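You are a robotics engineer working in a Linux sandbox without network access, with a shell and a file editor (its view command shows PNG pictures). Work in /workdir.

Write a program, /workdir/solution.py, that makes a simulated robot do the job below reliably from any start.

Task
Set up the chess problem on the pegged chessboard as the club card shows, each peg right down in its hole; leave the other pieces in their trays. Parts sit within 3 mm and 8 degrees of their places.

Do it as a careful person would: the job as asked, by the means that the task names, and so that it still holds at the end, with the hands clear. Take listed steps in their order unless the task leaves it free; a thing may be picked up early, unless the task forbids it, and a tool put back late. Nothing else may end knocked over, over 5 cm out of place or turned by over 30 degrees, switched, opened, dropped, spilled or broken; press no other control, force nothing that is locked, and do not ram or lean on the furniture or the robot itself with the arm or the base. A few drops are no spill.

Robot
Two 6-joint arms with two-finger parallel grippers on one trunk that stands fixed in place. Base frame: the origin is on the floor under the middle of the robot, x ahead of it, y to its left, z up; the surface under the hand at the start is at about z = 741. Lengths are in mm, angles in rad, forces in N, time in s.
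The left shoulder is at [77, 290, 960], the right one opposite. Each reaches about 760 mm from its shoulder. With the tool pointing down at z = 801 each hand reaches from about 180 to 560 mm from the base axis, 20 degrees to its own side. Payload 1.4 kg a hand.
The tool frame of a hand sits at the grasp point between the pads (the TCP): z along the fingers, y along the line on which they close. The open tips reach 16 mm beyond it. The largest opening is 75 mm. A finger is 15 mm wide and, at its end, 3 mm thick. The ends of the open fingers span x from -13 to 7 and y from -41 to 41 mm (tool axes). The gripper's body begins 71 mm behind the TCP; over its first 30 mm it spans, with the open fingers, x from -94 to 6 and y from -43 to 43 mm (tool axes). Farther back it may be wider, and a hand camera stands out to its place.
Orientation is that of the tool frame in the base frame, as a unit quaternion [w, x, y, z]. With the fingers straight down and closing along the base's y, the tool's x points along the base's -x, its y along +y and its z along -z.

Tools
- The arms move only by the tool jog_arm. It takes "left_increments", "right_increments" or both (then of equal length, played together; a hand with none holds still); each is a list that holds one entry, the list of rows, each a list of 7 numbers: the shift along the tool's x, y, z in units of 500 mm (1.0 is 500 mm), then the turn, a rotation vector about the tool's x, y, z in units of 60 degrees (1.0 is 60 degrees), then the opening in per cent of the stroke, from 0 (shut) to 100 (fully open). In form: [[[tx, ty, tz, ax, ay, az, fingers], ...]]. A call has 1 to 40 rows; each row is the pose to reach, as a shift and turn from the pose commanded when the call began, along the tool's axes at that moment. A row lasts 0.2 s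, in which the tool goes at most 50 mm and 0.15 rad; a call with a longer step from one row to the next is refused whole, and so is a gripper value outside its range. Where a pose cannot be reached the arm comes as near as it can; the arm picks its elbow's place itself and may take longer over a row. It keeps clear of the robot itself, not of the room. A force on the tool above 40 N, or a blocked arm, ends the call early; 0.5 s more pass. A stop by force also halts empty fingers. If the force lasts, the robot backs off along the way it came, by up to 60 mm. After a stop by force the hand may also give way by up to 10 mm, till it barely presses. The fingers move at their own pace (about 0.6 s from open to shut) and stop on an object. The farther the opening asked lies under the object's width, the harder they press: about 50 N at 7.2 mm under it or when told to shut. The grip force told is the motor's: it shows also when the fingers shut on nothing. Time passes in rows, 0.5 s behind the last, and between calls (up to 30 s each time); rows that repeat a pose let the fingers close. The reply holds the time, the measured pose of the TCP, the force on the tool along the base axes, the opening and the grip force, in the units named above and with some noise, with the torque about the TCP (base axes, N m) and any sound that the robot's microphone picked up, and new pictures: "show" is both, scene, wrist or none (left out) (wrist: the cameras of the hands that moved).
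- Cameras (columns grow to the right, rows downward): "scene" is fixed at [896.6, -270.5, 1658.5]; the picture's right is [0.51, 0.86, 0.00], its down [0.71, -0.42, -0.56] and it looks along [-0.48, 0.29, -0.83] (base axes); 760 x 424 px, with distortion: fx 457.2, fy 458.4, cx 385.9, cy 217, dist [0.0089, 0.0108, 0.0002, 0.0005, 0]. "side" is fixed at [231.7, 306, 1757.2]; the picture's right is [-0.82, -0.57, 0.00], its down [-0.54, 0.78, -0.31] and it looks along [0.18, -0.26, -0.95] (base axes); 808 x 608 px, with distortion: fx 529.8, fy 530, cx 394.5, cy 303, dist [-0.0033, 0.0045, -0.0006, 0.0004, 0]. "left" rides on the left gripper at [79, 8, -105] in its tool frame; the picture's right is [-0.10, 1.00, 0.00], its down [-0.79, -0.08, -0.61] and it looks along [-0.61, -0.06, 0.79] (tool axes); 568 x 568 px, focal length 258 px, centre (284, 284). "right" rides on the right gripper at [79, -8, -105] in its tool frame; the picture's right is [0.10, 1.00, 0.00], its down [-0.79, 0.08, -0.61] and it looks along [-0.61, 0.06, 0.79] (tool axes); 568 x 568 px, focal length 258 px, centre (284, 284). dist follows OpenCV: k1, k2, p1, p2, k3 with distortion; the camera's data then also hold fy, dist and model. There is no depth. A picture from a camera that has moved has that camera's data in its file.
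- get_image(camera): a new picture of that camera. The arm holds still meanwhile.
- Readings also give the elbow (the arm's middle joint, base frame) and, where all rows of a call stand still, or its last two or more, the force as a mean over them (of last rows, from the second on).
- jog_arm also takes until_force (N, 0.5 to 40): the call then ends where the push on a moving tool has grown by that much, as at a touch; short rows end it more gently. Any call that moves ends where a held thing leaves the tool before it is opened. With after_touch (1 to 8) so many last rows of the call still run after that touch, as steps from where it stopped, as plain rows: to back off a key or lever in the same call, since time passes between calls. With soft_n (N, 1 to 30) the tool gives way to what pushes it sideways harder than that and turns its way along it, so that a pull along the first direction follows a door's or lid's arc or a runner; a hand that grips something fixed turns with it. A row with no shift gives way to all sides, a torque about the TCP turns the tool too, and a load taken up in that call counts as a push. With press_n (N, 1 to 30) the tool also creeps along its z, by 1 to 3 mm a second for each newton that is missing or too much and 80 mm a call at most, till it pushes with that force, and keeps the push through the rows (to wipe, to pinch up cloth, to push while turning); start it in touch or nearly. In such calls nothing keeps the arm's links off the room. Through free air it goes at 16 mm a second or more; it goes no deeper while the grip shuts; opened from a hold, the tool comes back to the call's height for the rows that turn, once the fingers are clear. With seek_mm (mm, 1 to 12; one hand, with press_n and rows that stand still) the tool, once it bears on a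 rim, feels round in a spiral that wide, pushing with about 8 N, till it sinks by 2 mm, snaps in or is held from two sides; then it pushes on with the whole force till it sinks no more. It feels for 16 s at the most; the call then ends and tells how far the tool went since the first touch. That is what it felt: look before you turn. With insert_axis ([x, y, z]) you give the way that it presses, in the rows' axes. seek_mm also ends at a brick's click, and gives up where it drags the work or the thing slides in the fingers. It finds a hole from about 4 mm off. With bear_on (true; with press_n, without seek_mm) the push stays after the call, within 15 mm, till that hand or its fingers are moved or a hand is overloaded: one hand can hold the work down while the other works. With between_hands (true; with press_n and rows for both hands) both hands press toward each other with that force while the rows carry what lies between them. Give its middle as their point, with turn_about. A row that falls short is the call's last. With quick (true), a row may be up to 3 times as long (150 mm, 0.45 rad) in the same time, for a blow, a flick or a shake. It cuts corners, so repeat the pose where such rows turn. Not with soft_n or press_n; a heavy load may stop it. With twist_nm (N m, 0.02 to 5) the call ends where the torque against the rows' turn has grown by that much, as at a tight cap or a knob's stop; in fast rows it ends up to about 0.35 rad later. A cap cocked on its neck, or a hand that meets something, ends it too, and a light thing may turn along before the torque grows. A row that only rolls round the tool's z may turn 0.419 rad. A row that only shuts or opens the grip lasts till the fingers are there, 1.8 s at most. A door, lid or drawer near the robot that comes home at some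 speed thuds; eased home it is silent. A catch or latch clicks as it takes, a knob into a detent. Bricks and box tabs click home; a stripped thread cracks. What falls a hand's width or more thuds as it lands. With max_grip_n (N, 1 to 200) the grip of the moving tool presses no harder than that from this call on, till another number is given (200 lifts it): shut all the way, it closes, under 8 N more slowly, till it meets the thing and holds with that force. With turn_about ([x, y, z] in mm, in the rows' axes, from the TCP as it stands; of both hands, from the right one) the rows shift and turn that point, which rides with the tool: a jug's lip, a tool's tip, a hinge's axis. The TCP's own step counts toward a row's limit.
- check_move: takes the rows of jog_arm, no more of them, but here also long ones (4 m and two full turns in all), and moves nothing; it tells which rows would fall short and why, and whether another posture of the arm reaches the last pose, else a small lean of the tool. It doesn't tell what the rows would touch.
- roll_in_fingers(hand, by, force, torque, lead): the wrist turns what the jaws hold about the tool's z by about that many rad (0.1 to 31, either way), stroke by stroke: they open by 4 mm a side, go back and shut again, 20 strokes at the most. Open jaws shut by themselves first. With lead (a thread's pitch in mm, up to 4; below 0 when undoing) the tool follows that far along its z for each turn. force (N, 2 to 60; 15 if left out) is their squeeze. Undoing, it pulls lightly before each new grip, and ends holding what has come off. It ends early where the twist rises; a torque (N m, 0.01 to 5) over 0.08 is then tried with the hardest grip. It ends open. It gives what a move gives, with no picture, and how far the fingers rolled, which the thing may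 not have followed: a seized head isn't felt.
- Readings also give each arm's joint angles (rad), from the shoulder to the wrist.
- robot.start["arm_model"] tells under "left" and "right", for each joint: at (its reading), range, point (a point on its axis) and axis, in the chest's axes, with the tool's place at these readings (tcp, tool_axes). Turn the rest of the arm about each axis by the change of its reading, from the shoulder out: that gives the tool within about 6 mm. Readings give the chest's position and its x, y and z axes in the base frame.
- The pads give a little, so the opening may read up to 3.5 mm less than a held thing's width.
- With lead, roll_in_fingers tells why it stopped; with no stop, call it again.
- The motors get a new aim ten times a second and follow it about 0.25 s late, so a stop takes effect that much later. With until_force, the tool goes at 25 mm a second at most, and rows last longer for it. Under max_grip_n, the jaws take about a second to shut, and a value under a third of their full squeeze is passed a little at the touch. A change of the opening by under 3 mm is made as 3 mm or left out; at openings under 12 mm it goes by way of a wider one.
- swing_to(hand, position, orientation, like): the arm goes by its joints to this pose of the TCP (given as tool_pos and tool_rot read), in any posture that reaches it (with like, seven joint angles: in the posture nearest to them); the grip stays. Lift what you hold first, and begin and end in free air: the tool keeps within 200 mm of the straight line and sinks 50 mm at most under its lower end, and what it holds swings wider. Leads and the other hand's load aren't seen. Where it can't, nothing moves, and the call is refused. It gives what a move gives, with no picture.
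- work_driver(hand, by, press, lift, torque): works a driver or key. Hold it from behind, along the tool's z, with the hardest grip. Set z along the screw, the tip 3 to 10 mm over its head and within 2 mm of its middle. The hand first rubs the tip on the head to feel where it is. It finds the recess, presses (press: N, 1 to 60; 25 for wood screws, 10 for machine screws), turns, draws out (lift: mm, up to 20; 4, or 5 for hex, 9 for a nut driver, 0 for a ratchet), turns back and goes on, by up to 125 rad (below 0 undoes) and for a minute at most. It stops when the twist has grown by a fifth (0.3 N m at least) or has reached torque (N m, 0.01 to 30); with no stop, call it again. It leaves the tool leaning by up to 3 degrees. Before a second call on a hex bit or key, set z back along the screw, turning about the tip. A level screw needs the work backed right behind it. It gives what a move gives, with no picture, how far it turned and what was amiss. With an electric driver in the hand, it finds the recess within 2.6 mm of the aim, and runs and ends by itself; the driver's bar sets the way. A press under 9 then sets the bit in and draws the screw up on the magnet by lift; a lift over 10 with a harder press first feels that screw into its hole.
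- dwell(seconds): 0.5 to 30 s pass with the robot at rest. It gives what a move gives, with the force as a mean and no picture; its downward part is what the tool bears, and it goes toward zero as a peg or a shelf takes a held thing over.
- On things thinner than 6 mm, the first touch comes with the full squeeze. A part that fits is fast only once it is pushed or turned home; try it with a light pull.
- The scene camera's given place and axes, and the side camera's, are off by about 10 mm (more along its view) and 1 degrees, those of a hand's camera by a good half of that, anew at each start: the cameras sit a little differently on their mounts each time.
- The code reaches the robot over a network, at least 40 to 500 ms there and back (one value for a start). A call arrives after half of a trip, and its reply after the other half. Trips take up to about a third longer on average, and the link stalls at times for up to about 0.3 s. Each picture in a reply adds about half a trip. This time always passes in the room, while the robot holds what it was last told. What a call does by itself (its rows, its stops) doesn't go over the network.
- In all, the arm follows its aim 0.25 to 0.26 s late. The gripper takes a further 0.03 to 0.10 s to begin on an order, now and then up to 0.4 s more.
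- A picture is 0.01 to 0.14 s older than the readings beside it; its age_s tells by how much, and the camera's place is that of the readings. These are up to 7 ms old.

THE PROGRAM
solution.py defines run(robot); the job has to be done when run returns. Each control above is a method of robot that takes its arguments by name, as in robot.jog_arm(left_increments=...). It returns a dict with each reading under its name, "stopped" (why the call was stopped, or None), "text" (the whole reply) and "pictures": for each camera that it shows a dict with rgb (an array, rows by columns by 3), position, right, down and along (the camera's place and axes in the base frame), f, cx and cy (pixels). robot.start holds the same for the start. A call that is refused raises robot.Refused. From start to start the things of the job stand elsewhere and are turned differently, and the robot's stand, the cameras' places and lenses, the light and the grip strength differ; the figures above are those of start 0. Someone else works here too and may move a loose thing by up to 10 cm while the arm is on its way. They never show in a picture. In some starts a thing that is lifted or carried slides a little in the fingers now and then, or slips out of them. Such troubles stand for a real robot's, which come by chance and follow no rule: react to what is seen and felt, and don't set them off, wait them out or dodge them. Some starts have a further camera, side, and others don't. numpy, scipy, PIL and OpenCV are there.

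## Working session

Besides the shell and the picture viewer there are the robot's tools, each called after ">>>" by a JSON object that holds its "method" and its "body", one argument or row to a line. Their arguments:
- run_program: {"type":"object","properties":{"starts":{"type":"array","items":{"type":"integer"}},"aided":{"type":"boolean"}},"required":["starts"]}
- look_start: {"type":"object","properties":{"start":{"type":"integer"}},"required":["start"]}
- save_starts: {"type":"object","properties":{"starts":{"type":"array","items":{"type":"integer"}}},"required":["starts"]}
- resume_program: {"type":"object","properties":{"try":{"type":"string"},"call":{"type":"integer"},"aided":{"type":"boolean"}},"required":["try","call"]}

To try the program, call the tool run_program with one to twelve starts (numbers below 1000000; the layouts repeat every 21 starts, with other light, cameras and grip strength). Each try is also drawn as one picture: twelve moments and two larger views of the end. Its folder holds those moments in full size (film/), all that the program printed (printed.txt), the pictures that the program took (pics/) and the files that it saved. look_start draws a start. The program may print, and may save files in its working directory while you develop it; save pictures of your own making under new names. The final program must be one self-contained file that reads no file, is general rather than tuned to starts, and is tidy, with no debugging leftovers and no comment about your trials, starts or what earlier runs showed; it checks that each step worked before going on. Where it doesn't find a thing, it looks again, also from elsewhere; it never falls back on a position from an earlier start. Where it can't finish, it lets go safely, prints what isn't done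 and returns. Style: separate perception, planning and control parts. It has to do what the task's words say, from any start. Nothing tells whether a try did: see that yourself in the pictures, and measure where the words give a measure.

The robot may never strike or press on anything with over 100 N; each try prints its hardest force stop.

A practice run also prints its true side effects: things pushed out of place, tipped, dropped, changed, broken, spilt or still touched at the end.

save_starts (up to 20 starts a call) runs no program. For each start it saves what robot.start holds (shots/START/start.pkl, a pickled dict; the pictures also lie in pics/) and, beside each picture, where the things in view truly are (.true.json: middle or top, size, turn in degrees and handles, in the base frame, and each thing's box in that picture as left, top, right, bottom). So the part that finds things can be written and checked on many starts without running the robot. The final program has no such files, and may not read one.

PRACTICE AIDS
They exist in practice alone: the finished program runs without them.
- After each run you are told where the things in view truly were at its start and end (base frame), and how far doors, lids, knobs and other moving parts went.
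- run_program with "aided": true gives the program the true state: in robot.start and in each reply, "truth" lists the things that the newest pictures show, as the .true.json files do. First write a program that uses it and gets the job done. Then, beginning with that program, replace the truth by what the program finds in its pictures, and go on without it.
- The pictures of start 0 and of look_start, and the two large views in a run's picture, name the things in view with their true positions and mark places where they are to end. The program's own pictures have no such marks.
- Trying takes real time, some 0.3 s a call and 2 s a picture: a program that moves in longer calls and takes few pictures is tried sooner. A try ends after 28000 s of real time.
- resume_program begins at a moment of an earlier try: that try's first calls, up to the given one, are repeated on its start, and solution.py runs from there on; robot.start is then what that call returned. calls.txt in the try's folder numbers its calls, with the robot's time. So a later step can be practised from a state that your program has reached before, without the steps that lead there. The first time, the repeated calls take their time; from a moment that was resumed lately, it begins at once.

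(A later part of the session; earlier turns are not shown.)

>>> {"method": "run_program", "body": {
  "starts": [222,223,224,225,226,227,228,229,230,4209,7352,91040]
}}

```text
start 222: the program ran to its end; ended at 1355 s after 772 calls; force stops 0; side effects: none; picture: runs/031_start222/film.png
truly, at the start (base frame, mm): pegged chessboard middle [561.0, 154.0, 749.0], turned -79.0 degrees; white pegged king middle [441.0, 609.0, 752.0], turned -165.0 degrees; white pegged pawn middle [407.0, 480.0, 751.0], turned 96.0 degrees; white pegged knight middle [612.0, 417.0, 750.0], turned -133.0 degrees; white pegged queen middle [605.0, 507.0, 752.0], turned 101.0 degrees; black pegged pawn middle [488.0, -65.0, 762.0], turned -5.0 degrees; black pegged rook middle [554.0, -284.0, 755.0], turned 176.0 degrees; black pegged king middle [701.0, -191.0, 751.0], turned 148.0 degrees; black pegged pawn middle [586.0, -335.0, 746.0], turned 28.0 degrees; empty can middle [89.0, -580.0, 955.0], turned -173.0 degrees; sandwich press switch middle [566.0, -572.0, 926.0], turned to -7.0 degrees (shut -7.0, open 7.0); empty can middle [4.0, -590.0, 955.0], turned -173.0 degrees; black pegged queen middle [547.0, -163.0, 775.0], turned -83.0 degrees; white pegged rook middle [464.0, 532.0, 768.0], turned -83.0 degrees; white chessmen tray middle [536.0, 481.0, 746.0], turned -83.0 degrees; cookery book middle [259.0, -625.0, 605.0], turned -173.0 degrees
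truly, at the end (base frame, mm): pegged chessboard middle [561.0, 154.0, 749.0], turned -79.0 degrees; white pegged king middle [472.0, 61.0, 785.0], turned 17.0 degrees; white pegged pawn middle [502.0, 66.0, 770.0], turned -131.0 degrees; white pegged knight middle [625.0, 60.0, 774.0], turned 72.0 degrees; white pegged queen middle [573.0, 172.0, 780.0], turned -3.0 degrees; black pegged pawn middle [655.0, 66.0, 770.0], turned 14.0 degrees; black pegged rook middle [667.0, 159.0, 773.0], turned -163.0 degrees; black pegged king middle [685.0, 71.0, 785.0], turned 64.0 degrees; black pegged pawn middle [649.0, 95.0, 770.0], turned 4.0 degrees; white pegged rook middle [464.0, 532.0, 768.0], turned -83.0 degrees; white chessmen tray middle [536.0, 481.0, 746.0], turned -83.0 degrees; empty can middle [89.0, -580.0, 955.0], turned -173.0 degrees; black pegged queen middle [547.0, -163.0, 775.0], turned -83.0 degrees; white pegged bishop middle [534.0, 541.0, 771.0], turned -83.0 degrees; sandwich press switch middle [566.0, -572.0, 926.0], turned to -7.0 degrees (shut -7.0, open 7.0); black pegged knight middle [624.0, -214.0, 769.0], turned -83.0 degrees
truly, parts that move: sandwich press switch turns from -7 (shut) to 7 (open) degrees: -7 at the start, -7 to -7 on the way, -7 at the end
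The problem is set up.

start 223: the program ran to its end; ended at 1292 s after 755 calls; force stops 0; side effects: none; picture: runs/031_start223/film.png
truly, at the start (base frame, mm): pegged chessboard middle [563.0, -57.0, 750.0], turned -102.0 degrees; white pegged king middle [465.0, 182.0, 753.0], turned -133.0 degrees; white pegged pawn middle [471.0, 270.0, 753.0], turned 70.0 degrees; white pegged knight middle [558.0, 140.0, 752.0], turned -72.0 degrees; white pegged queen middle [694.0, 179.0, 753.0], turned -25.0 degrees; black pegged pawn middle [447.0, -500.0, 764.0], turned -23.0 degrees; black pegged rook middle [409.0, -477.0, 756.0], turned -74.0 degrees; black pegged king middle [630.0, -448.0, 753.0], turned 21.0 degrees; black pegged pawn middle [539.0, -507.0, 764.0], turned 137.0 degrees; black pegged queen middle [486.0, -385.0, 776.0], turned -94.0 degrees; white pegged rook middle [538.0, 313.0, 769.0], turned -94.0 degrees; black player clock key middle [171.0, 701.0, 785.0], slid to -0.0 (shut 0.0, open 3.0); black chessmen tray middle [551.0, -390.0, 748.0], turned -94.0 degrees; white pegged bishop middle [608.0, 308.0, 773.0], turned -94.0 degrees; black pegged knight middle [552.0, -450.0, 771.0], turned -94.0 degrees; chess clock middle [116.0, 705.0, 752.0], turned 176.0 degrees
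truly, at the end (base frame, mm): pegged chessboard middle [563.0, -57.0, 750.0], turned -102.0 degrees; white pegged king middle [444.0, -108.0, 786.0], turned -109.0 degrees; white pegged pawn middle [473.0, -114.0, 771.0], turned -66.0 degrees; white pegged knight middle [584.0, -170.0, 776.0], turned 103.0 degrees; white pegged queen middle [581.0, -46.0, 781.0], turned -27.0 degrees; black pegged pawn middle [619.0, -147.0, 771.0], turned -10.0 degrees; black pegged rook middle [662.0, -95.0, 774.0], turned 104.0 degrees; black pegged king middle [643.0, -183.0, 786.0], turned 92.0 degrees; black pegged pawn middle [613.0, -176.0, 771.0], turned 145.0 degrees; black pegged queen middle [486.0, -385.0, 776.0], turned -94.0 degrees; white pegged rook middle [538.0, 313.0, 769.0], turned -94.0 degrees; black chessmen tray middle [551.0, -390.0, 748.0], turned -94.0 degrees; white pegged bishop middle [608.0, 308.0, 773.0], turned -94.0 degrees; black pegged knight middle [552.0, -450.0, 771.0], turned -94.0 degrees; white chessmen tray middle [599.0, 248.0, 748.0], turned -94.0 degrees; chess clock middle [116.0, 705.0, 752.0], turned 176.0 degrees
truly, parts that move: black player clock key slides from 0 (shut) to 3 (open) mm: -0 at the start, -0 to -0 on the way, -0 at the end
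The problem is set up.

start 224: the program ran to its end; ended at 992 s after 584 calls; force stops 0; side effects: none; picture: runs/031_start224/film.png
truly, at the start (base frame, mm): pegged chessboard middle [559.0, 34.0, 752.0], turned -86.0 degrees; white pegged king middle [455.0, 357.0, 782.0], turned -85.0 degrees; white pegged pawn middle [404.0, 351.0, 765.0], turned 171.0 degrees; white pegged knight middle [602.0, 344.0, 753.0], turned 154.0 degrees; white pegged queen middle [607.0, 420.0, 755.0], turned 113.0 degrees; black pegged pawn middle [503.0, -221.0, 767.0], turned -85.0 degrees; black pegged rook middle [513.0, -340.0, 771.0], turned -85.0 degrees; black pegged king middle [556.0, -412.0, 756.0], turned -109.0 degrees; black pegged pawn middle [519.0, -401.0, 765.0], turned 7.0 degrees; black pegged queen middle [508.0, -281.0, 778.0], turned -85.0 degrees; black chessmen tray middle [573.0, -275.0, 749.0], turned -85.0 degrees; black pegged knight middle [583.0, -335.0, 772.0], turned -85.0 degrees; white pegged rook middle [450.0, 417.0, 771.0], turned -85.0 degrees; white chessmen tray middle [519.0, 363.0, 749.0], turned -85.0 degrees; white pegged bishop middle [519.0, 423.0, 774.0], turned -85.0 degrees
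truly, at the end (base frame, mm): pegged chessboard middle [559.0, 34.0, 752.0], turned -86.0 degrees; white pegged king middle [459.0, -47.0, 788.0], turned -138.0 degrees; white pegged pawn middle [490.0, -46.0, 773.0], turned 122.0 degrees; white pegged knight middle [611.0, -67.0, 777.0], turned 118.0 degrees; white pegged queen middle [573.0, 51.0, 783.0], turned 39.0 degrees; black pegged pawn middle [641.0, -65.0, 773.0], turned -74.0 degrees; black pegged rook middle [665.0, 26.0, 776.0], turned -52.0 degrees; black pegged king middle [671.0, -63.0, 788.0], turned -141.0 degrees; black pegged pawn middle [639.0, -35.0, 773.0], turned 26.0 degrees; white pegged rook middle [450.0, 417.0, 771.0], turned -85.0 degrees; white pegged bishop middle [519.0, 423.0, 774.0], turned -85.0 degrees; white chessmen tray middle [519.0, 363.0, 749.0], turned -85.0 degrees; black pegged queen middle [508.0, -281.0, 778.0], turned -85.0 degrees; black pegged knight middle [583.0, -335.0, 772.0], turned -85.0 degrees; black chessmen tray middle [573.0, -275.0, 749.0], turned -85.0 degrees; empty can middle [35.0, -681.0, 958.0], turned -175.0 degrees
truly, parts that move: sandwich press switch turns from -7 (shut) to 7 (open) degrees: -7 at the start, -7 to -7 on the way, -7 at the end
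The problem is set up.

start 225: the program ran to its end; ended at 1366 s after 686 calls; force stops 0; side effects: none; picture: runs/031_start225/film.png
truly, at the start (base frame, mm): pegged chessboard middle [541.0, 74.0, 758.0], turned -92.0 degrees; white pegged king middle [393.0, 416.0, 764.0], turned 72.0 degrees; white pegged pawn middle [390.0, 336.0, 761.0], turned 75.0 degrees; white pegged knight middle [573.0, 473.0, 760.0], turned -119.0 degrees; white pegged queen middle [475.0, 272.0, 763.0], turned -11.0 degrees; black pegged pawn middle [459.0, -135.0, 772.0], turned -141.0 degrees; black pegged rook middle [451.0, -343.0, 762.0], turned 90.0 degrees; black pegged king middle [532.0, -382.0, 762.0], turned 6.0 degrees; black pegged pawn middle [547.0, -129.0, 763.0], turned -173.0 degrees; sandwich press switch middle [498.0, -656.0, 935.0], turned to -7.0 degrees (shut -7.0, open 7.0); empty can middle [21.0, -641.0, 965.0], turned -176.0 degrees; black pegged queen middle [499.0, -246.0, 784.0], turned -86.0 degrees; black pegged knight middle [573.0, -300.0, 779.0], turned -86.0 degrees; white chessmen tray middle [517.0, 397.0, 756.0], turned -86.0 degrees; white pegged rook middle [448.0, 452.0, 777.0], turned -86.0 degrees; empty can middle [-64.0, -648.0, 965.0], turned -176.0 degrees
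truly, at the end (base frame, mm): pegged chessboard middle [541.0, 74.0, 758.0], turned -92.0 degrees; white pegged king middle [434.0, 3.0, 794.0], turned 60.0 degrees; white pegged pawn middle [464.0, 1.0, 779.0], turned -81.0 degrees; white pegged knight middle [583.0, -32.0, 784.0], turned 67.0 degrees; white pegged queen middle [557.0, 89.0, 790.0], turned 4.0 degrees; black pegged pawn middle [613.0, -33.0, 779.0], turned -162.0 degrees; black pegged rook middle [646.0, 56.0, 783.0], turned 63.0 degrees; black pegged king middle [643.0, -34.0, 794.0], turned 88.0 degrees; black pegged pawn middle [614.0, -3.0, 779.0], turned 156.0 degrees; white pegged rook middle [448.0, 452.0, 777.0], turned -86.0 degrees; black pegged queen middle [499.0, -246.0, 784.0], turned -86.0 degrees; white chessmen tray middle [517.0, 397.0, 756.0], turned -86.0 degrees; black pegged knight middle [573.0, -301.0, 779.0], turned -86.0 degrees; white pegged bishop middle [517.0, 458.0, 781.0], turned -86.0 degrees; black chessmen tray middle [563.0, -241.0, 756.0], turned -86.0 degrees; sandwich press switch middle [498.0, -656.0, 935.0], turned to -7.0 degrees (shut -7.0, open 7.0)
truly, parts that move: sandwich press switch turns from -7 (shut) to 7 (open) degrees: -7 at the start, -7 to -7 on the way, -7 at the end
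The problem is set up.

start 226: the program ran to its end; ended at 1213 s after 656 calls; force stops 0; side effects: none; picture: runs/031_start226/film.png
truly, at the start (base frame, mm): pegged chessboard middle [574.0, 77.0, 755.0], turned -89.0 degrees; white pegged king middle [406.0, 473.0, 757.0], turned -47.0 degrees; white pegged pawn middle [435.0, 370.0, 768.0], turned 69.0 degrees; white pegged knight middle [605.0, 356.0, 756.0], turned 29.0 degrees; white pegged queen middle [521.0, 278.0, 758.0], turned -104.0 degrees; black pegged pawn middle [430.0, -344.0, 768.0], turned -36.0 degrees; black pegged rook middle [465.0, -153.0, 758.0], turned 87.0 degrees; black pegged king middle [532.0, -153.0, 757.0], turned -89.0 degrees; black pegged pawn middle [563.0, -435.0, 752.0], turned 1.0 degrees; sandwich press switch middle [497.0, -667.0, 932.0], turned to -7.0 degrees (shut -7.0, open 7.0); empty can middle [20.0, -641.0, 961.0], turned -177.0 degrees; black pegged queen middle [506.0, -257.0, 781.0], turned -87.0 degrees; black pegged knight middle [579.0, -313.0, 775.0], turned -87.0 degrees; empty can middle [-65.0, -646.0, 961.0], turned -177.0 degrees; white pegged rook middle [471.0, 443.0, 774.0], turned -87.0 degrees; white chessmen tray middle [539.0, 386.0, 752.0], turned -87.0 degrees
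truly, at the end (base frame, mm): pegged chessboard middle [574.0, 77.0, 755.0], turned -89.0 degrees; white pegged king middle [470.0, 0.0, 790.0], turned -64.0 degrees; white pegged pawn middle [501.0, 0.0, 775.0], turned 23.0 degrees; white pegged knight middle [620.0, -28.0, 780.0], turned 70.0 degrees; white pegged queen middle [589.0, 92.0, 786.0], turned 59.0 degrees; black pegged pawn middle [651.0, -27.0, 775.0], turned -25.0 degrees; black pegged rook middle [680.0, 63.0, 779.0], turned 60.0 degrees; black pegged king middle [681.0, -27.0, 790.0], turned 120.0 degrees; black pegged pawn middle [650.0, 3.0, 775.0], turned 76.0 degrees; white pegged rook middle [471.0, 443.0, 774.0], turned -87.0 degrees; black pegged queen middle [506.0, -257.0, 781.0], turned -87.0 degrees; white chessmen tray middle [539.0, 386.0, 752.0], turned -87.0 degrees; white pegged bishop middle [541.0, 446.0, 777.0], turned -87.0 degrees; black pegged knight middle [579.0, -313.0, 775.0], turned -87.0 degrees; black chessmen tray middle [571.0, -253.0, 752.0], turned -87.0 degrees; empty can middle [20.0, -641.0, 961.0], turned -177.0 degrees
truly, parts that move: sandwich press switch turns from -7 (shut) to 7 (open) degrees: -7 at the start, -7 to -7 on the way, -7 at the end
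The problem is set up.

start 227: the program ran to its end; ended at 1594 s after 799 calls; force stops 0; side effects: none; picture: runs/031_start227/film.png
truly, at the start (base frame, mm): pegged chessboard middle [526.0, 165.0, 754.0], turned -78.0 degrees; white pegged king middle [394.0, 461.0, 757.0], turned -40.0 degrees; white pegged pawn middle [397.0, 530.0, 768.0], turned 134.0 degrees; white pegged knight middle [584.0, 481.0, 756.0], turned 10.0 degrees; white pegged queen middle [566.0, 556.0, 757.0], turned 32.0 degrees; black pegged pawn middle [442.0, -85.0, 768.0], turned -109.0 degrees; black pegged rook middle [463.0, -256.0, 758.0], turned -113.0 degrees; black pegged king middle [625.0, -215.0, 760.0], turned -58.0 degrees; black pegged pawn middle [629.0, -73.0, 768.0], turned -51.0 degrees; sandwich press switch middle [493.0, -559.0, 931.0], turned to -7.0 degrees (shut -7.0, open 7.0); white pegged rook middle [447.0, 549.0, 773.0], turned -86.0 degrees; empty can middle [15.0, -543.0, 961.0], turned -176.0 degrees; black pegged queen middle [495.0, -149.0, 780.0], turned -86.0 degrees; white pegged bishop middle [517.0, 554.0, 777.0], turned -86.0 degrees; black pegged knight middle [569.0, -204.0, 775.0], turned -86.0 degrees; white chessmen tray middle [516.0, 494.0, 752.0], turned -86.0 degrees
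truly, at the end (base frame, mm): pegged chessboard middle [526.0, 165.0, 754.0], turned -78.0 degrees; white pegged king middle [439.0, 70.0, 790.0], turned 72.0 degrees; white pegged pawn middle [468.0, 76.0, 775.0], turned 108.0 degrees; white pegged knight middle [591.0, 71.0, 780.0], turned 127.0 degrees; white pegged queen middle [538.0, 183.0, 786.0], turned 42.0 degrees; black pegged pawn middle [615.0, 107.0, 775.0], turned -117.0 degrees; black pegged rook middle [632.0, 171.0, 779.0], turned 68.0 degrees; black pegged king middle [650.0, 83.0, 790.0], turned 100.0 degrees; black pegged pawn middle [621.0, 77.0, 775.0], turned -9.0 degrees; white pegged rook middle [447.0, 549.0, 773.0], turned -86.0 degrees; black pegged queen middle [495.0, -149.0, 780.0], turned -86.0 degrees; sandwich press switch middle [493.0, -559.0, 931.0], turned to -7.0 degrees (shut -7.0, open 7.0); white chessmen tray middle [516.0, 494.0, 752.0], turned -86.0 degrees; black pegged knight middle [569.0, -204.0, 775.0], turned -86.0 degrees; white pegged bishop middle [517.0, 554.0, 777.0], turned -86.0 degrees; empty can middle [15.0, -543.0, 961.0], turned -176.0 degrees
truly, parts that move: sandwich press switch turns from -7 (shut) to 7 (open) degrees: -7 at the start, -7 to -7 on the way, -7 at the end
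Looking again, as the left arm stopped short (stopped in row 11 (left hand): the held thing left the tool; the commanded pose is now the measured one).
Looking again, as the white queen isn't seen in the fingers.
The problem is set up.

start 228: the program ran to its end; ended at 5259 s after 2648 calls; force stops 3, the hardest at 75 N; side effects: ch black king3 on the floor; picture: runs/031_start228/film.png
truly, at the start (base frame, mm): pegged chessboard middle [577.0, 71.0, 759.0], turned -99.0 degrees; white pegged king middle [536.0, 382.0, 790.0], turned -93.0 degrees; white pegged pawn middle [467.0, 316.0, 762.0], turned 38.0 degrees; white pegged knight middle [663.0, 410.0, 761.0], turned 94.0 degrees; white pegged queen middle [565.0, 266.0, 762.0], turned -77.0 degrees; black pegged pawn middle [437.0, -361.0, 773.0], turned -88.0 degrees; black pegged rook middle [497.0, -317.0, 778.0], turned -93.0 degrees; black pegged king middle [531.0, -126.0, 765.0], turned -52.0 degrees; black pegged pawn middle [582.0, -371.0, 773.0], turned 38.0 degrees; black pegged queen middle [500.0, -257.0, 785.0], turned -93.0 degrees; white pegged rook middle [540.0, 442.0, 778.0], turned -93.0 degrees; black chessmen tray middle [565.0, -260.0, 757.0], turned -93.0 degrees; black pegged knight middle [567.0, -321.0, 780.0], turned -93.0 degrees; white pegged bishop middle [610.0, 438.0, 782.0], turned -93.0 degrees; white chessmen tray middle [601.0, 379.0, 757.0], turned -93.0 degrees
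truly, at the end (base frame, mm): pegged chessboard middle [526.0, 127.0, 759.0], turned -115.0 degrees; white pegged king middle [545.0, 394.0, 774.0], turned 157.0 degrees; white pegged pawn middle [515.0, 79.0, 786.0], turned -5.0 degrees; white pegged knight middle [523.0, 13.0, 785.0], turned 76.0 degrees; white pegged queen middle [546.0, 134.0, 790.0], turned 138.0 degrees; black pegged pawn middle [535.0, -3.0, 779.0], turned -56.0 degrees; black pegged rook middle [615.0, 70.0, 783.0], turned 19.0 degrees; black pegged king middle [940.0, 1390.0, 17.0], turned -158.0 degrees; black pegged pawn middle [475.0, -60.0, 757.0], turned -85.0 degrees; black pegged queen middle [500.0, -257.0, 785.0], turned -93.0 degrees; black pegged knight middle [567.0, -321.0, 780.0], turned -93.0 degrees; black chessmen tray middle [565.0, -260.0, 757.0], turned -93.0 degrees; white pegged rook middle [555.0, 486.0, 778.0], turned -98.0 degrees; sandwich press switch middle [448.0, -663.0, 936.0], turned to -7.0 degrees (shut -7.0, open 7.0); white chessmen tray middle [606.0, 413.0, 757.0], turned -103.0 degrees; empty can middle [-24.0, -588.0, 966.0], turned 177.0 degrees
truly, parts that move: sandwich press switch turns from -7 (shut) to 7 (open) degrees: -7 at the start, -7 to -7 on the way, -7 at the end
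sn't found.
Looking again, as there is no way for the black pawn to h7.
Looking again, as there is no way for the black pawn to h7.
Looking again, as there is no way for the black pawn to h7.
Looking again, as there is no way for the black pawn to g7.
Looking again, as there is no way for the black pawn to g7.
Looking again, as there is no way for the black pawn to g7.
Looking again, as the left arm stopped short (stopped in row 5 (left hand): the held thing left the tool; the commanded pose is now the measured one).
Looking again, as the right arm stopped short (stopped in row 3 (right hand): the held thing left the tool; the commanded pose is now the measured one).
Looking again, as the left arm stopped short (stopped in row 4 (left hand): the held thing left the tool; the commanded pose is now the measured one).
Looking again, as the white pawn isn't found.
Looking again, as the black king isn't found.
Looking again, as the black king isn't found.
Looking again, as the black king isn't found.
Looking again, as the left arm stopped short (stopped in row 6 (left hand): the held thing left the tool; the commanded pose is now the measured one).
Looking again, as the left arm stopped short (stopped in row 5 (left hand): the held thing left the tool; the commanded pose is now the measured one).
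Looking again, as the black king isn't found.
Looking again, as the black king isn't found.
Looking again, as the black king isn't found.
Looking again, as the left arm stopped short (stopped in row 3 (left hand): the held thing left the tool; the commanded pose is now the measured one).
Looking again, as the left arm stopped short (stopped in row 2 (left hand): the held thing left the tool; the commanded pose is now the measured one).
Looking again, as the left arm stopped short (stopped in row 3 (left hand): the held thing left the tool; the commanded pose is now the measured one).
Looking again, as the left arm stopped short (stopped in row 3 (left hand): the held thing left the tool; the commanded pose is now the measured one).
Looking again, as the left arm stopped short (stopped in row 3 (left hand): the held thing left the tool; the commanded pose is now the measured one).
Looking again, as the left arm stopped short (stopped in row 1 (left hand): the held thing left the tool; the commanded pose is now the measured one).
Looking again, as the white pawn isn't found.
Not done: no black king is seen on h8, no white pawn is seen on g2, no white king is seen on g1.

start 229: the program ran to its end; ended at 1391 s after 690 calls; force stops 0; side effects: none; picture: runs/031_start229/film.png
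truly, at the start (base frame, mm): pegged chessboard middle [585.0, 133.0, 747.0], turned -94.0 degrees; white pegged king middle [468.0, 423.0, 749.0], turned -34.0 degrees; white pegged pawn middle [457.0, 475.0, 749.0], turned 106.0 degrees; white pegged knight middle [669.0, 493.0, 748.0], turned -19.0 degrees; white pegged queen middle [558.0, 341.0, 750.0], turned -73.0 degrees; black pegged pawn middle [494.0, -74.0, 760.0], turned -89.0 degrees; black pegged rook middle [426.0, -311.0, 754.0], turned -4.0 degrees; black pegged king middle [547.0, -292.0, 749.0], turned -102.0 degrees; black pegged pawn middle [535.0, -23.0, 744.0], turned 178.0 degrees; sandwich press switch middle [452.0, -596.0, 924.0], turned to -7.0 degrees (shut -7.0, open 7.0); empty can middle [-21.0, -529.0, 953.0], turned 178.0 degrees; black pegged queen middle [498.0, -189.0, 773.0], turned -92.0 degrees; black pegged knight middle [565.0, -251.0, 767.0], turned -92.0 degrees; black chessmen tray middle [563.0, -191.0, 744.0], turned -92.0 degrees; sandwich press plate middle [558.0, -714.0, 989.0], turned to -0.0 degrees (shut 0.0, open 100.0); empty can middle [-106.0, -526.0, 953.0], turned 178.0 degrees
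truly, at the end (base frame, mm): pegged chessboard middle [585.0, 133.0, 747.0], turned -94.0 degrees; white pegged king middle [475.0, 65.0, 782.0], turned 42.0 degrees; white pegged pawn middle [506.0, 63.0, 767.0], turned 154.0 degrees; white pegged knight middle [623.0, 26.0, 772.0], turned 70.0 degrees; white pegged queen middle [601.0, 147.0, 778.0], turned 11.0 degrees; black pegged pawn middle [653.0, 24.0, 767.0], turned -89.0 degrees; black pegged rook middle [689.0, 111.0, 771.0], turned 45.0 degrees; black pegged king middle [684.0, 22.0, 782.0], turned 99.0 degrees; black pegged pawn middle [655.0, 54.0, 767.0], turned 96.0 degrees; sandwich press switch middle [452.0, -596.0, 924.0], turned to -7.0 degrees (shut -7.0, open 7.0); black pegged queen middle [498.0, -189.0, 773.0], turned -92.0 degrees; black pegged knight middle [565.0, -251.0, 767.0], turned -92.0 degrees; white pegged rook middle [524.0, 511.0, 766.0], turned -92.0 degrees; black chessmen tray middle [563.0, -191.0, 744.0], turned -92.0 degrees; white chessmen tray middle [587.0, 448.0, 744.0], turned -92.0 degrees; empty can middle [-21.0, -529.0, 953.0], turned 178.0 degrees
truly, parts that move: sandwich press switch turns from -7 (shut) to 7 (open) degrees: -7 at the start, -7 to -7 on the way, -7 at the end; sandwich press plate turns from 0 (shut) to 100 (open) degrees: -0 at the start, -0 to -0 on the way, -0 at the end
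Looking again, as the left arm stopped short (stopped in row 6 (left hand): the held thing left the tool; the commanded pose is now the measured one).
The problem is set up.

start 230: the program ran to its end; ended at 996 s after 609 calls; force stops 0; side effects: none; picture: runs/031_start230/film.png
truly, at the start (base frame, mm): pegged chessboard middle [583.0, -7.0, 752.0], turned -87.0 degrees; white pegged king middle [445.0, 340.0, 755.0], turned 178.0 degrees; white pegged pawn middle [448.0, 246.0, 766.0], turned 138.0 degrees; white pegged knight middle [628.0, 242.0, 754.0], turned 171.0 degrees; white pegged queen middle [541.0, 181.0, 755.0], turned 138.0 degrees; black pegged pawn middle [455.0, -198.0, 766.0], turned -172.0 degrees; black pegged rook middle [501.0, -378.0, 771.0], turned -89.0 degrees; black pegged king middle [656.0, -251.0, 755.0], turned -74.0 degrees; black pegged pawn middle [568.0, -419.0, 766.0], turned -54.0 degrees; white pegged rook middle [495.0, 382.0, 771.0], turned -89.0 degrees; sandwich press switch middle [474.0, -727.0, 929.0], turned to -7.0 degrees (shut -7.0, open 7.0); white pegged bishop middle [565.0, 383.0, 775.0], turned -89.0 degrees; white chessmen tray middle [560.0, 323.0, 750.0], turned -89.0 degrees; black pegged queen middle [501.0, -318.0, 778.0], turned -89.0 degrees; black player clock key middle [96.0, 739.0, 787.0], slid to -0.0 (shut 0.0, open 3.0); black pegged knight middle [571.0, -377.0, 773.0], turned -89.0 degrees
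truly, at the end (base frame, mm): pegged chessboard middle [583.0, -7.0, 752.0], turned -87.0 degrees; white pegged king middle [481.0, -87.0, 788.0], turned 40.0 degrees; white pegged pawn middle [511.0, -85.0, 773.0], turned 107.0 degrees; white pegged knight middle [633.0, -110.0, 778.0], turned 113.0 degrees; white pegged queen middle [597.0, 9.0, 783.0], turned 71.0 degrees; black pegged pawn middle [662.0, -109.0, 773.0], turned -171.0 degrees; black pegged rook middle [688.0, -18.0, 776.0], turned -54.0 degrees; black pegged king middle [692.0, -108.0, 788.0], turned 139.0 degrees; black pegged pawn middle [661.0, -78.0, 773.0], turned -45.0 degrees; black pegged queen middle [501.0, -318.0, 778.0], turned -89.0 degrees; white pegged rook middle [495.0, 382.0, 771.0], turned -89.0 degrees; black chessmen tray middle [566.0, -317.0, 750.0], turned -89.0 degrees; black pegged knight middle [571.0, -377.0, 773.0], turned -89.0 degrees; white pegged bishop middle [565.0, 383.0, 775.0], turned -89.0 degrees; white chessmen tray middle [560.0, 323.0, 750.0], turned -89.0 degrees; sandwich press switch middle [474.0, -727.0, 929.0], turned to -7.0 degrees (shut -7.0, open 7.0)
truly, parts that move: sandwich press switch turns from -7 (shut) to 7 (open) degrees: -7 at the start, -7 to -7 on the way, -7 at the end; black player clock key slides from 0 (shut) to 3 (open) mm: -0 at the start, -0 to -0 on the way, -0 at the end
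The problem is set up.

start 4209: the program ran to its end; ended at 1273 s after 638 calls; force stops 0; side effects: none; picture: runs/031_start4209/film.png
truly, at the start (base frame, mm): pegged chessboard middle [565.0, 155.0, 750.0], turned -86.0 degrees; white pegged king middle [467.0, 460.0, 781.0], turned -86.0 degrees; white pegged pawn middle [407.0, 380.0, 753.0], turned -132.0 degrees; white pegged knight middle [549.0, 601.0, 754.0], turned 4.0 degrees; white pegged queen middle [478.0, 354.0, 753.0], turned -75.0 degrees; black pegged pawn middle [451.0, -88.0, 764.0], turned -47.0 degrees; black pegged rook middle [445.0, -300.0, 753.0], turned -9.0 degrees; black pegged king middle [648.0, -150.0, 753.0], turned 134.0 degrees; black pegged pawn middle [619.0, -100.0, 764.0], turned -26.0 degrees; sandwich press switch middle [507.0, -604.0, 927.0], turned to -7.0 degrees (shut -7.0, open 7.0); black pegged queen middle [510.0, -194.0, 776.0], turned -86.0 degrees; empty can middle [-55.0, -592.0, 957.0], turned -176.0 degrees; black pegged knight middle [584.0, -250.0, 771.0], turned -86.0 degrees; white pegged rook middle [463.0, 520.0, 769.0], turned -86.0 degrees; white chessmen tray middle [532.0, 464.0, 748.0], turned -86.0 degrees; black chessmen tray middle [575.0, -190.0, 748.0], turned -86.0 degrees
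truly, at the end (base frame, mm): pegged chessboard middle [565.0, 155.0, 750.0], turned -86.0 degrees; white pegged king middle [465.0, 73.0, 786.0], turned -138.0 degrees; white pegged pawn middle [495.0, 75.0, 771.0], turned 160.0 degrees; white pegged knight middle [617.0, 53.0, 776.0], turned -56.0 degrees; white pegged queen middle [579.0, 171.0, 781.0], turned 18.0 degrees; black pegged pawn middle [645.0, 85.0, 771.0], turned -5.0 degrees; black pegged rook middle [670.0, 147.0, 774.0], turned 121.0 degrees; black pegged king middle [677.0, 57.0, 786.0], turned 118.0 degrees; black pegged pawn middle [646.0, 55.0, 771.0], turned 30.0 degrees; white pegged rook middle [463.0, 520.0, 769.0], turned -86.0 degrees; white chessmen tray middle [532.0, 464.0, 748.0], turned -86.0 degrees; black pegged queen middle [510.0, -195.0, 776.0], turned -86.0 degrees; white pegged bishop middle [533.0, 524.0, 773.0], turned -86.0 degrees; sandwich press switch middle [507.0, -604.0, 927.0], turned to -7.0 degrees (shut -7.0, open 7.0); black pegged knight middle [584.0, -250.0, 771.0], turned -86.0 degrees; black chessmen tray middle [575.0, -190.0, 748.0], turned -86.0 degrees
truly, parts that move: sandwich press switch turns from -7 (shut) to 7 (open) degrees: -7 at the start, -7 to -7 on the way, -7 at the end
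The problem is set up.

start 7352: the program ran to its end; ended at 1121 s after 628 calls; force stops 0; side effects: none; picture: runs/031_start7352/film.png
truly, at the start (base frame, mm): pegged chessboard middle [521.0, 187.0, 742.0], turned -84.0 degrees; white pegged king middle [449.0, 652.0, 745.0], turned -178.0 degrees; white pegged pawn middle [388.0, 486.0, 756.0], turned 88.0 degrees; white pegged knight middle [502.0, 419.0, 750.0], turned -146.0 degrees; white pegged queen middle [599.0, 501.0, 745.0], turned 53.0 degrees; black pegged pawn middle [440.0, -62.0, 756.0], turned -83.0 degrees; black pegged rook middle [434.0, -13.0, 748.0], turned -126.0 degrees; black pegged king middle [542.0, -225.0, 744.0], turned -96.0 degrees; black pegged pawn middle [607.0, -73.0, 756.0], turned -28.0 degrees; sandwich press switch middle [504.0, -536.0, 919.0], turned to -7.0 degrees (shut -7.0, open 7.0); empty can middle [27.0, -531.0, 949.0], turned -175.0 degrees; white pegged rook middle [431.0, 571.0, 761.0], turned -85.0 degrees; black pegged queen middle [496.0, -126.0, 768.0], turned -85.0 degrees; black pegged knight middle [572.0, -179.0, 763.0], turned -85.0 degrees; white pegged bishop middle [501.0, 577.0, 765.0], turned -85.0 degrees; white chessmen tray middle [502.0, 517.0, 740.0], turned -85.0 degrees
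truly, at the end (base frame, mm): pegged chessboard middle [521.0, 187.0, 742.0], turned -84.0 degrees; white pegged king middle [424.0, 102.0, 778.0], turned 66.0 degrees; white pegged pawn middle [454.0, 105.0, 763.0], turned 37.0 degrees; white pegged knight middle [576.0, 86.0, 768.0], turned 76.0 degrees; white pegged queen middle [534.0, 203.0, 773.0], turned 29.0 degrees; black pegged pawn middle [603.0, 120.0, 763.0], turned -85.0 degrees; black pegged rook middle [627.0, 183.0, 766.0], turned 166.0 degrees; black pegged king middle [636.0, 93.0, 778.0], turned 113.0 degrees; black pegged pawn middle [606.0, 90.0, 763.0], turned -2.0 degrees; white pegged rook middle [431.0, 571.0, 761.0], turned -85.0 degrees; white chessmen tray middle [502.0, 517.0, 740.0], turned -85.0 degrees; black pegged queen middle [496.0, -126.0, 768.0], turned -85.0 degrees; sandwich press switch middle [504.0, -536.0, 919.0], turned to -7.0 degrees (shut -7.0, open 7.0); white pegged bishop middle [501.0, 577.0, 765.0], turned -85.0 degrees; empty can middle [27.0, -531.0, 949.0], turned -175.0 degrees; black pegged knight middle [572.0, -179.0, 763.0], turned -85.0 degrees
truly, parts that move: sandwich press switch turns from -7 (shut) to 7 (open) degrees: -7 at the start, -7 to -7 on the way, -7 at the end; sandwich press plate turns from 0 (shut) to 100 (open) degrees: -0 at the start, -0 to -0 on the way, -0 at the end
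The problem is set up.

start 91040: the program ran to its end; ended at 1079 s after 580 calls; force stops 0; side effects: none; picture: runs/031_start91040/film.png
truly, at the start (base frame, mm): pegged chessboard middle [567.0, 154.0, 744.0], turned 173.0 degrees; white pegged king middle [456.0, 514.0, 749.0], turned 118.0 degrees; white pegged pawn middle [487.0, 460.0, 758.0], turned 69.0 degrees; white pegged knight middle [638.0, 532.0, 752.0], turned -112.0 degrees; white pegged queen middle [668.0, 445.0, 747.0], turned 170.0 degrees; black pegged pawn middle [442.0, -250.0, 758.0], turned 124.0 degrees; black pegged rook middle [468.0, -99.0, 747.0], turned 177.0 degrees; black pegged king middle [632.0, -170.0, 747.0], turned -38.0 degrees; black pegged pawn middle [562.0, -282.0, 758.0], turned 91.0 degrees; sandwich press switch middle [465.0, -578.0, 921.0], turned to -7.0 degrees (shut -7.0, open 7.0); empty can middle [-8.0, -514.0, 951.0], turned 178.0 degrees; white pegged rook middle [531.0, 530.0, 763.0], turned -92.0 degrees; black pegged queen middle [508.0, -170.0, 770.0], turned -92.0 degrees; black pegged knight middle [576.0, -232.0, 765.0], turned -92.0 degrees; empty can middle [-93.0, -511.0, 951.0], turned 178.0 degrees; sandwich press plate middle [571.0, -695.0, 986.0], turned to -0.0 degrees (shut 0.0, open 100.0)
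truly, at the end (base frame, mm): pegged chessboard middle [567.0, 154.0, 744.0], turned 173.0 degrees; white pegged king middle [505.0, 267.0, 780.0], turned -101.0 degrees; white pegged pawn middle [502.0, 237.0, 765.0], turned 128.0 degrees; white pegged knight middle [457.0, 121.0, 770.0], turned 12.0 degrees; white pegged queen middle [580.0, 137.0, 775.0], turned 111.0 degrees; black pegged pawn middle [484.0, 88.0, 765.0], turned 151.0 degrees; black pegged rook middle [539.0, 51.0, 768.0], turned 97.0 degrees; black pegged king middle [450.0, 62.0, 780.0], turned 54.0 degrees; black pegged pawn middle [454.0, 92.0, 765.0], turned 99.0 degrees; sandwich press switch middle [465.0, -578.0, 921.0], turned to -7.0 degrees (shut -7.0, open 7.0); black pegged queen middle [508.0, -170.0, 770.0], turned -92.0 degrees; black pegged knight middle [576.0, -232.0, 765.0], turned -92.0 degrees; empty can middle [-8.0, -514.0, 951.0], turned 178.0 degrees; white pegged rook middle [531.0, 530.0, 763.0], turned -92.0 degrees; black chessmen tray middle [573.0, -172.0, 742.0], turned -92.0 degrees; white chessmen tray middle [594.0, 468.0, 742.0], turned -92.0 degrees
truly, parts that move: sandwich press switch turns from -7 (shut) to 7 (open) degrees: -7 at the start, -7 to -7 on the way, -7 at the end; sandwich press plate turns from 0 (shut) to 100 (open) degrees: -0 at the start, -0 to -0 on the way, -0 at the end
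The problem is set up.
```

```bash
cd /workdir; cat -n runs/031_start228/printed.txt | cut -c1-220 | head -50; ls runs/031_start228/pics | wc -l; ls runs/031_start228/pics | head -8; cat runs/031_start228/pics/$(ls runs/031_start228/pics | grep json | sed -n 8p)
```

```text
     1	Looking again, as the white pawn isn't seen sitting in its hole.
     2	Looking again, as the left arm stopped short (stopped in row 3 (left hand): the force on the tool passed its limit at 40 N (the readings are from after the stop); the commanded pose is now the measured one).
     3	Looking again, as the white pawn isn't found.
     4	Looking again, as there is no way for the black pawn to h7.
     5	Looking again, as there is no way for the black pawn to h7.
     6	Looking again, as there is no way for the black pawn to h7.
     7	Looking again, as there is no way for the black pawn to g7.
     8	Looking again, as there is no way for the black pawn to g7.
     9	Looking again, as there is no way for the black pawn to g7.
    10	Looking again, as the left arm stopped short (stopped in row 5 (left hand): the held thing left the tool; the commanded pose is now the measured one).
    11	Looking again, as the right arm stopped short (stopped in row 3 (right hand): the held thing left the tool; the commanded pose is now the measured one).
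    12	Looking again, as the left arm stopped short (stopped in row 4 (left hand): the held thing left the tool; the commanded pose is now the measured one).
    13	Looking again, as the white pawn isn't found.
    14	Looking again, as the black king isn't found.
    15	Looking again, as the black king isn't found.
    16	Looking again, as the black king isn't found.
    17	Looking again, as the left arm stopped short (stopped in row 6 (left hand): the held thing left the tool; the commanded pose is now the measured one).
    18	Looking again, as the left arm stopped short (stopped in row 5 (left hand): the held thing left the tool; the commanded pose is now the measured one).
    19	Looking again, as the black king isn't found.
    20	Looking again, as the black king isn't found.
    21	Looking again, as the black king isn't found.
    22	Looking again, as the left arm stopped short (stopped in row 3 (left hand): the held thing left the tool; the commanded pose is now the measured one).
    23	Looking again, as the left arm stopped short (stopped in row 2 (left hand): the held thing left the tool; the commanded pose is now the measured one).
    24	Looking again, as the left arm stopped short (stopped in row 3 (left hand): the held thing left the tool; the commanded pose is now the measured one).
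    25	Looking again, as the left arm stopped short (stopped in row 3 (left hand): the held thing left the tool; the commanded pose is now the measured one).
    26	Looking again, as the left arm stopped short (stopped in row 3 (left hand): the held thing left the tool; the commanded pose is now the measured one).
    27	Looking again, as the left arm stopped short (stopped in row 1 (left hand): the held thing left the tool; the commanded pose is now the measured one).
    28	Looking again, as the white pawn isn't found.
    29	Not done: no black king is seen on h8, no white pawn is seen on g2, no white king is seen on g1.
2196
000_left.json
000_left.png
000_right.json
000_right.png
000_scene.json
000_scene.png
000_side.json
000_side.png
{"position": [360.7, 84.6, 1025.2], "right": [0.7004, 0.7119, 0.0513], "down": [0.2393, -0.3019, 0.9228], "along": [0.6725, -0.6341, -0.3818], "f": 257.8, "cx": 284.0, "cy": 284.0, "age_s": 0.081}
```

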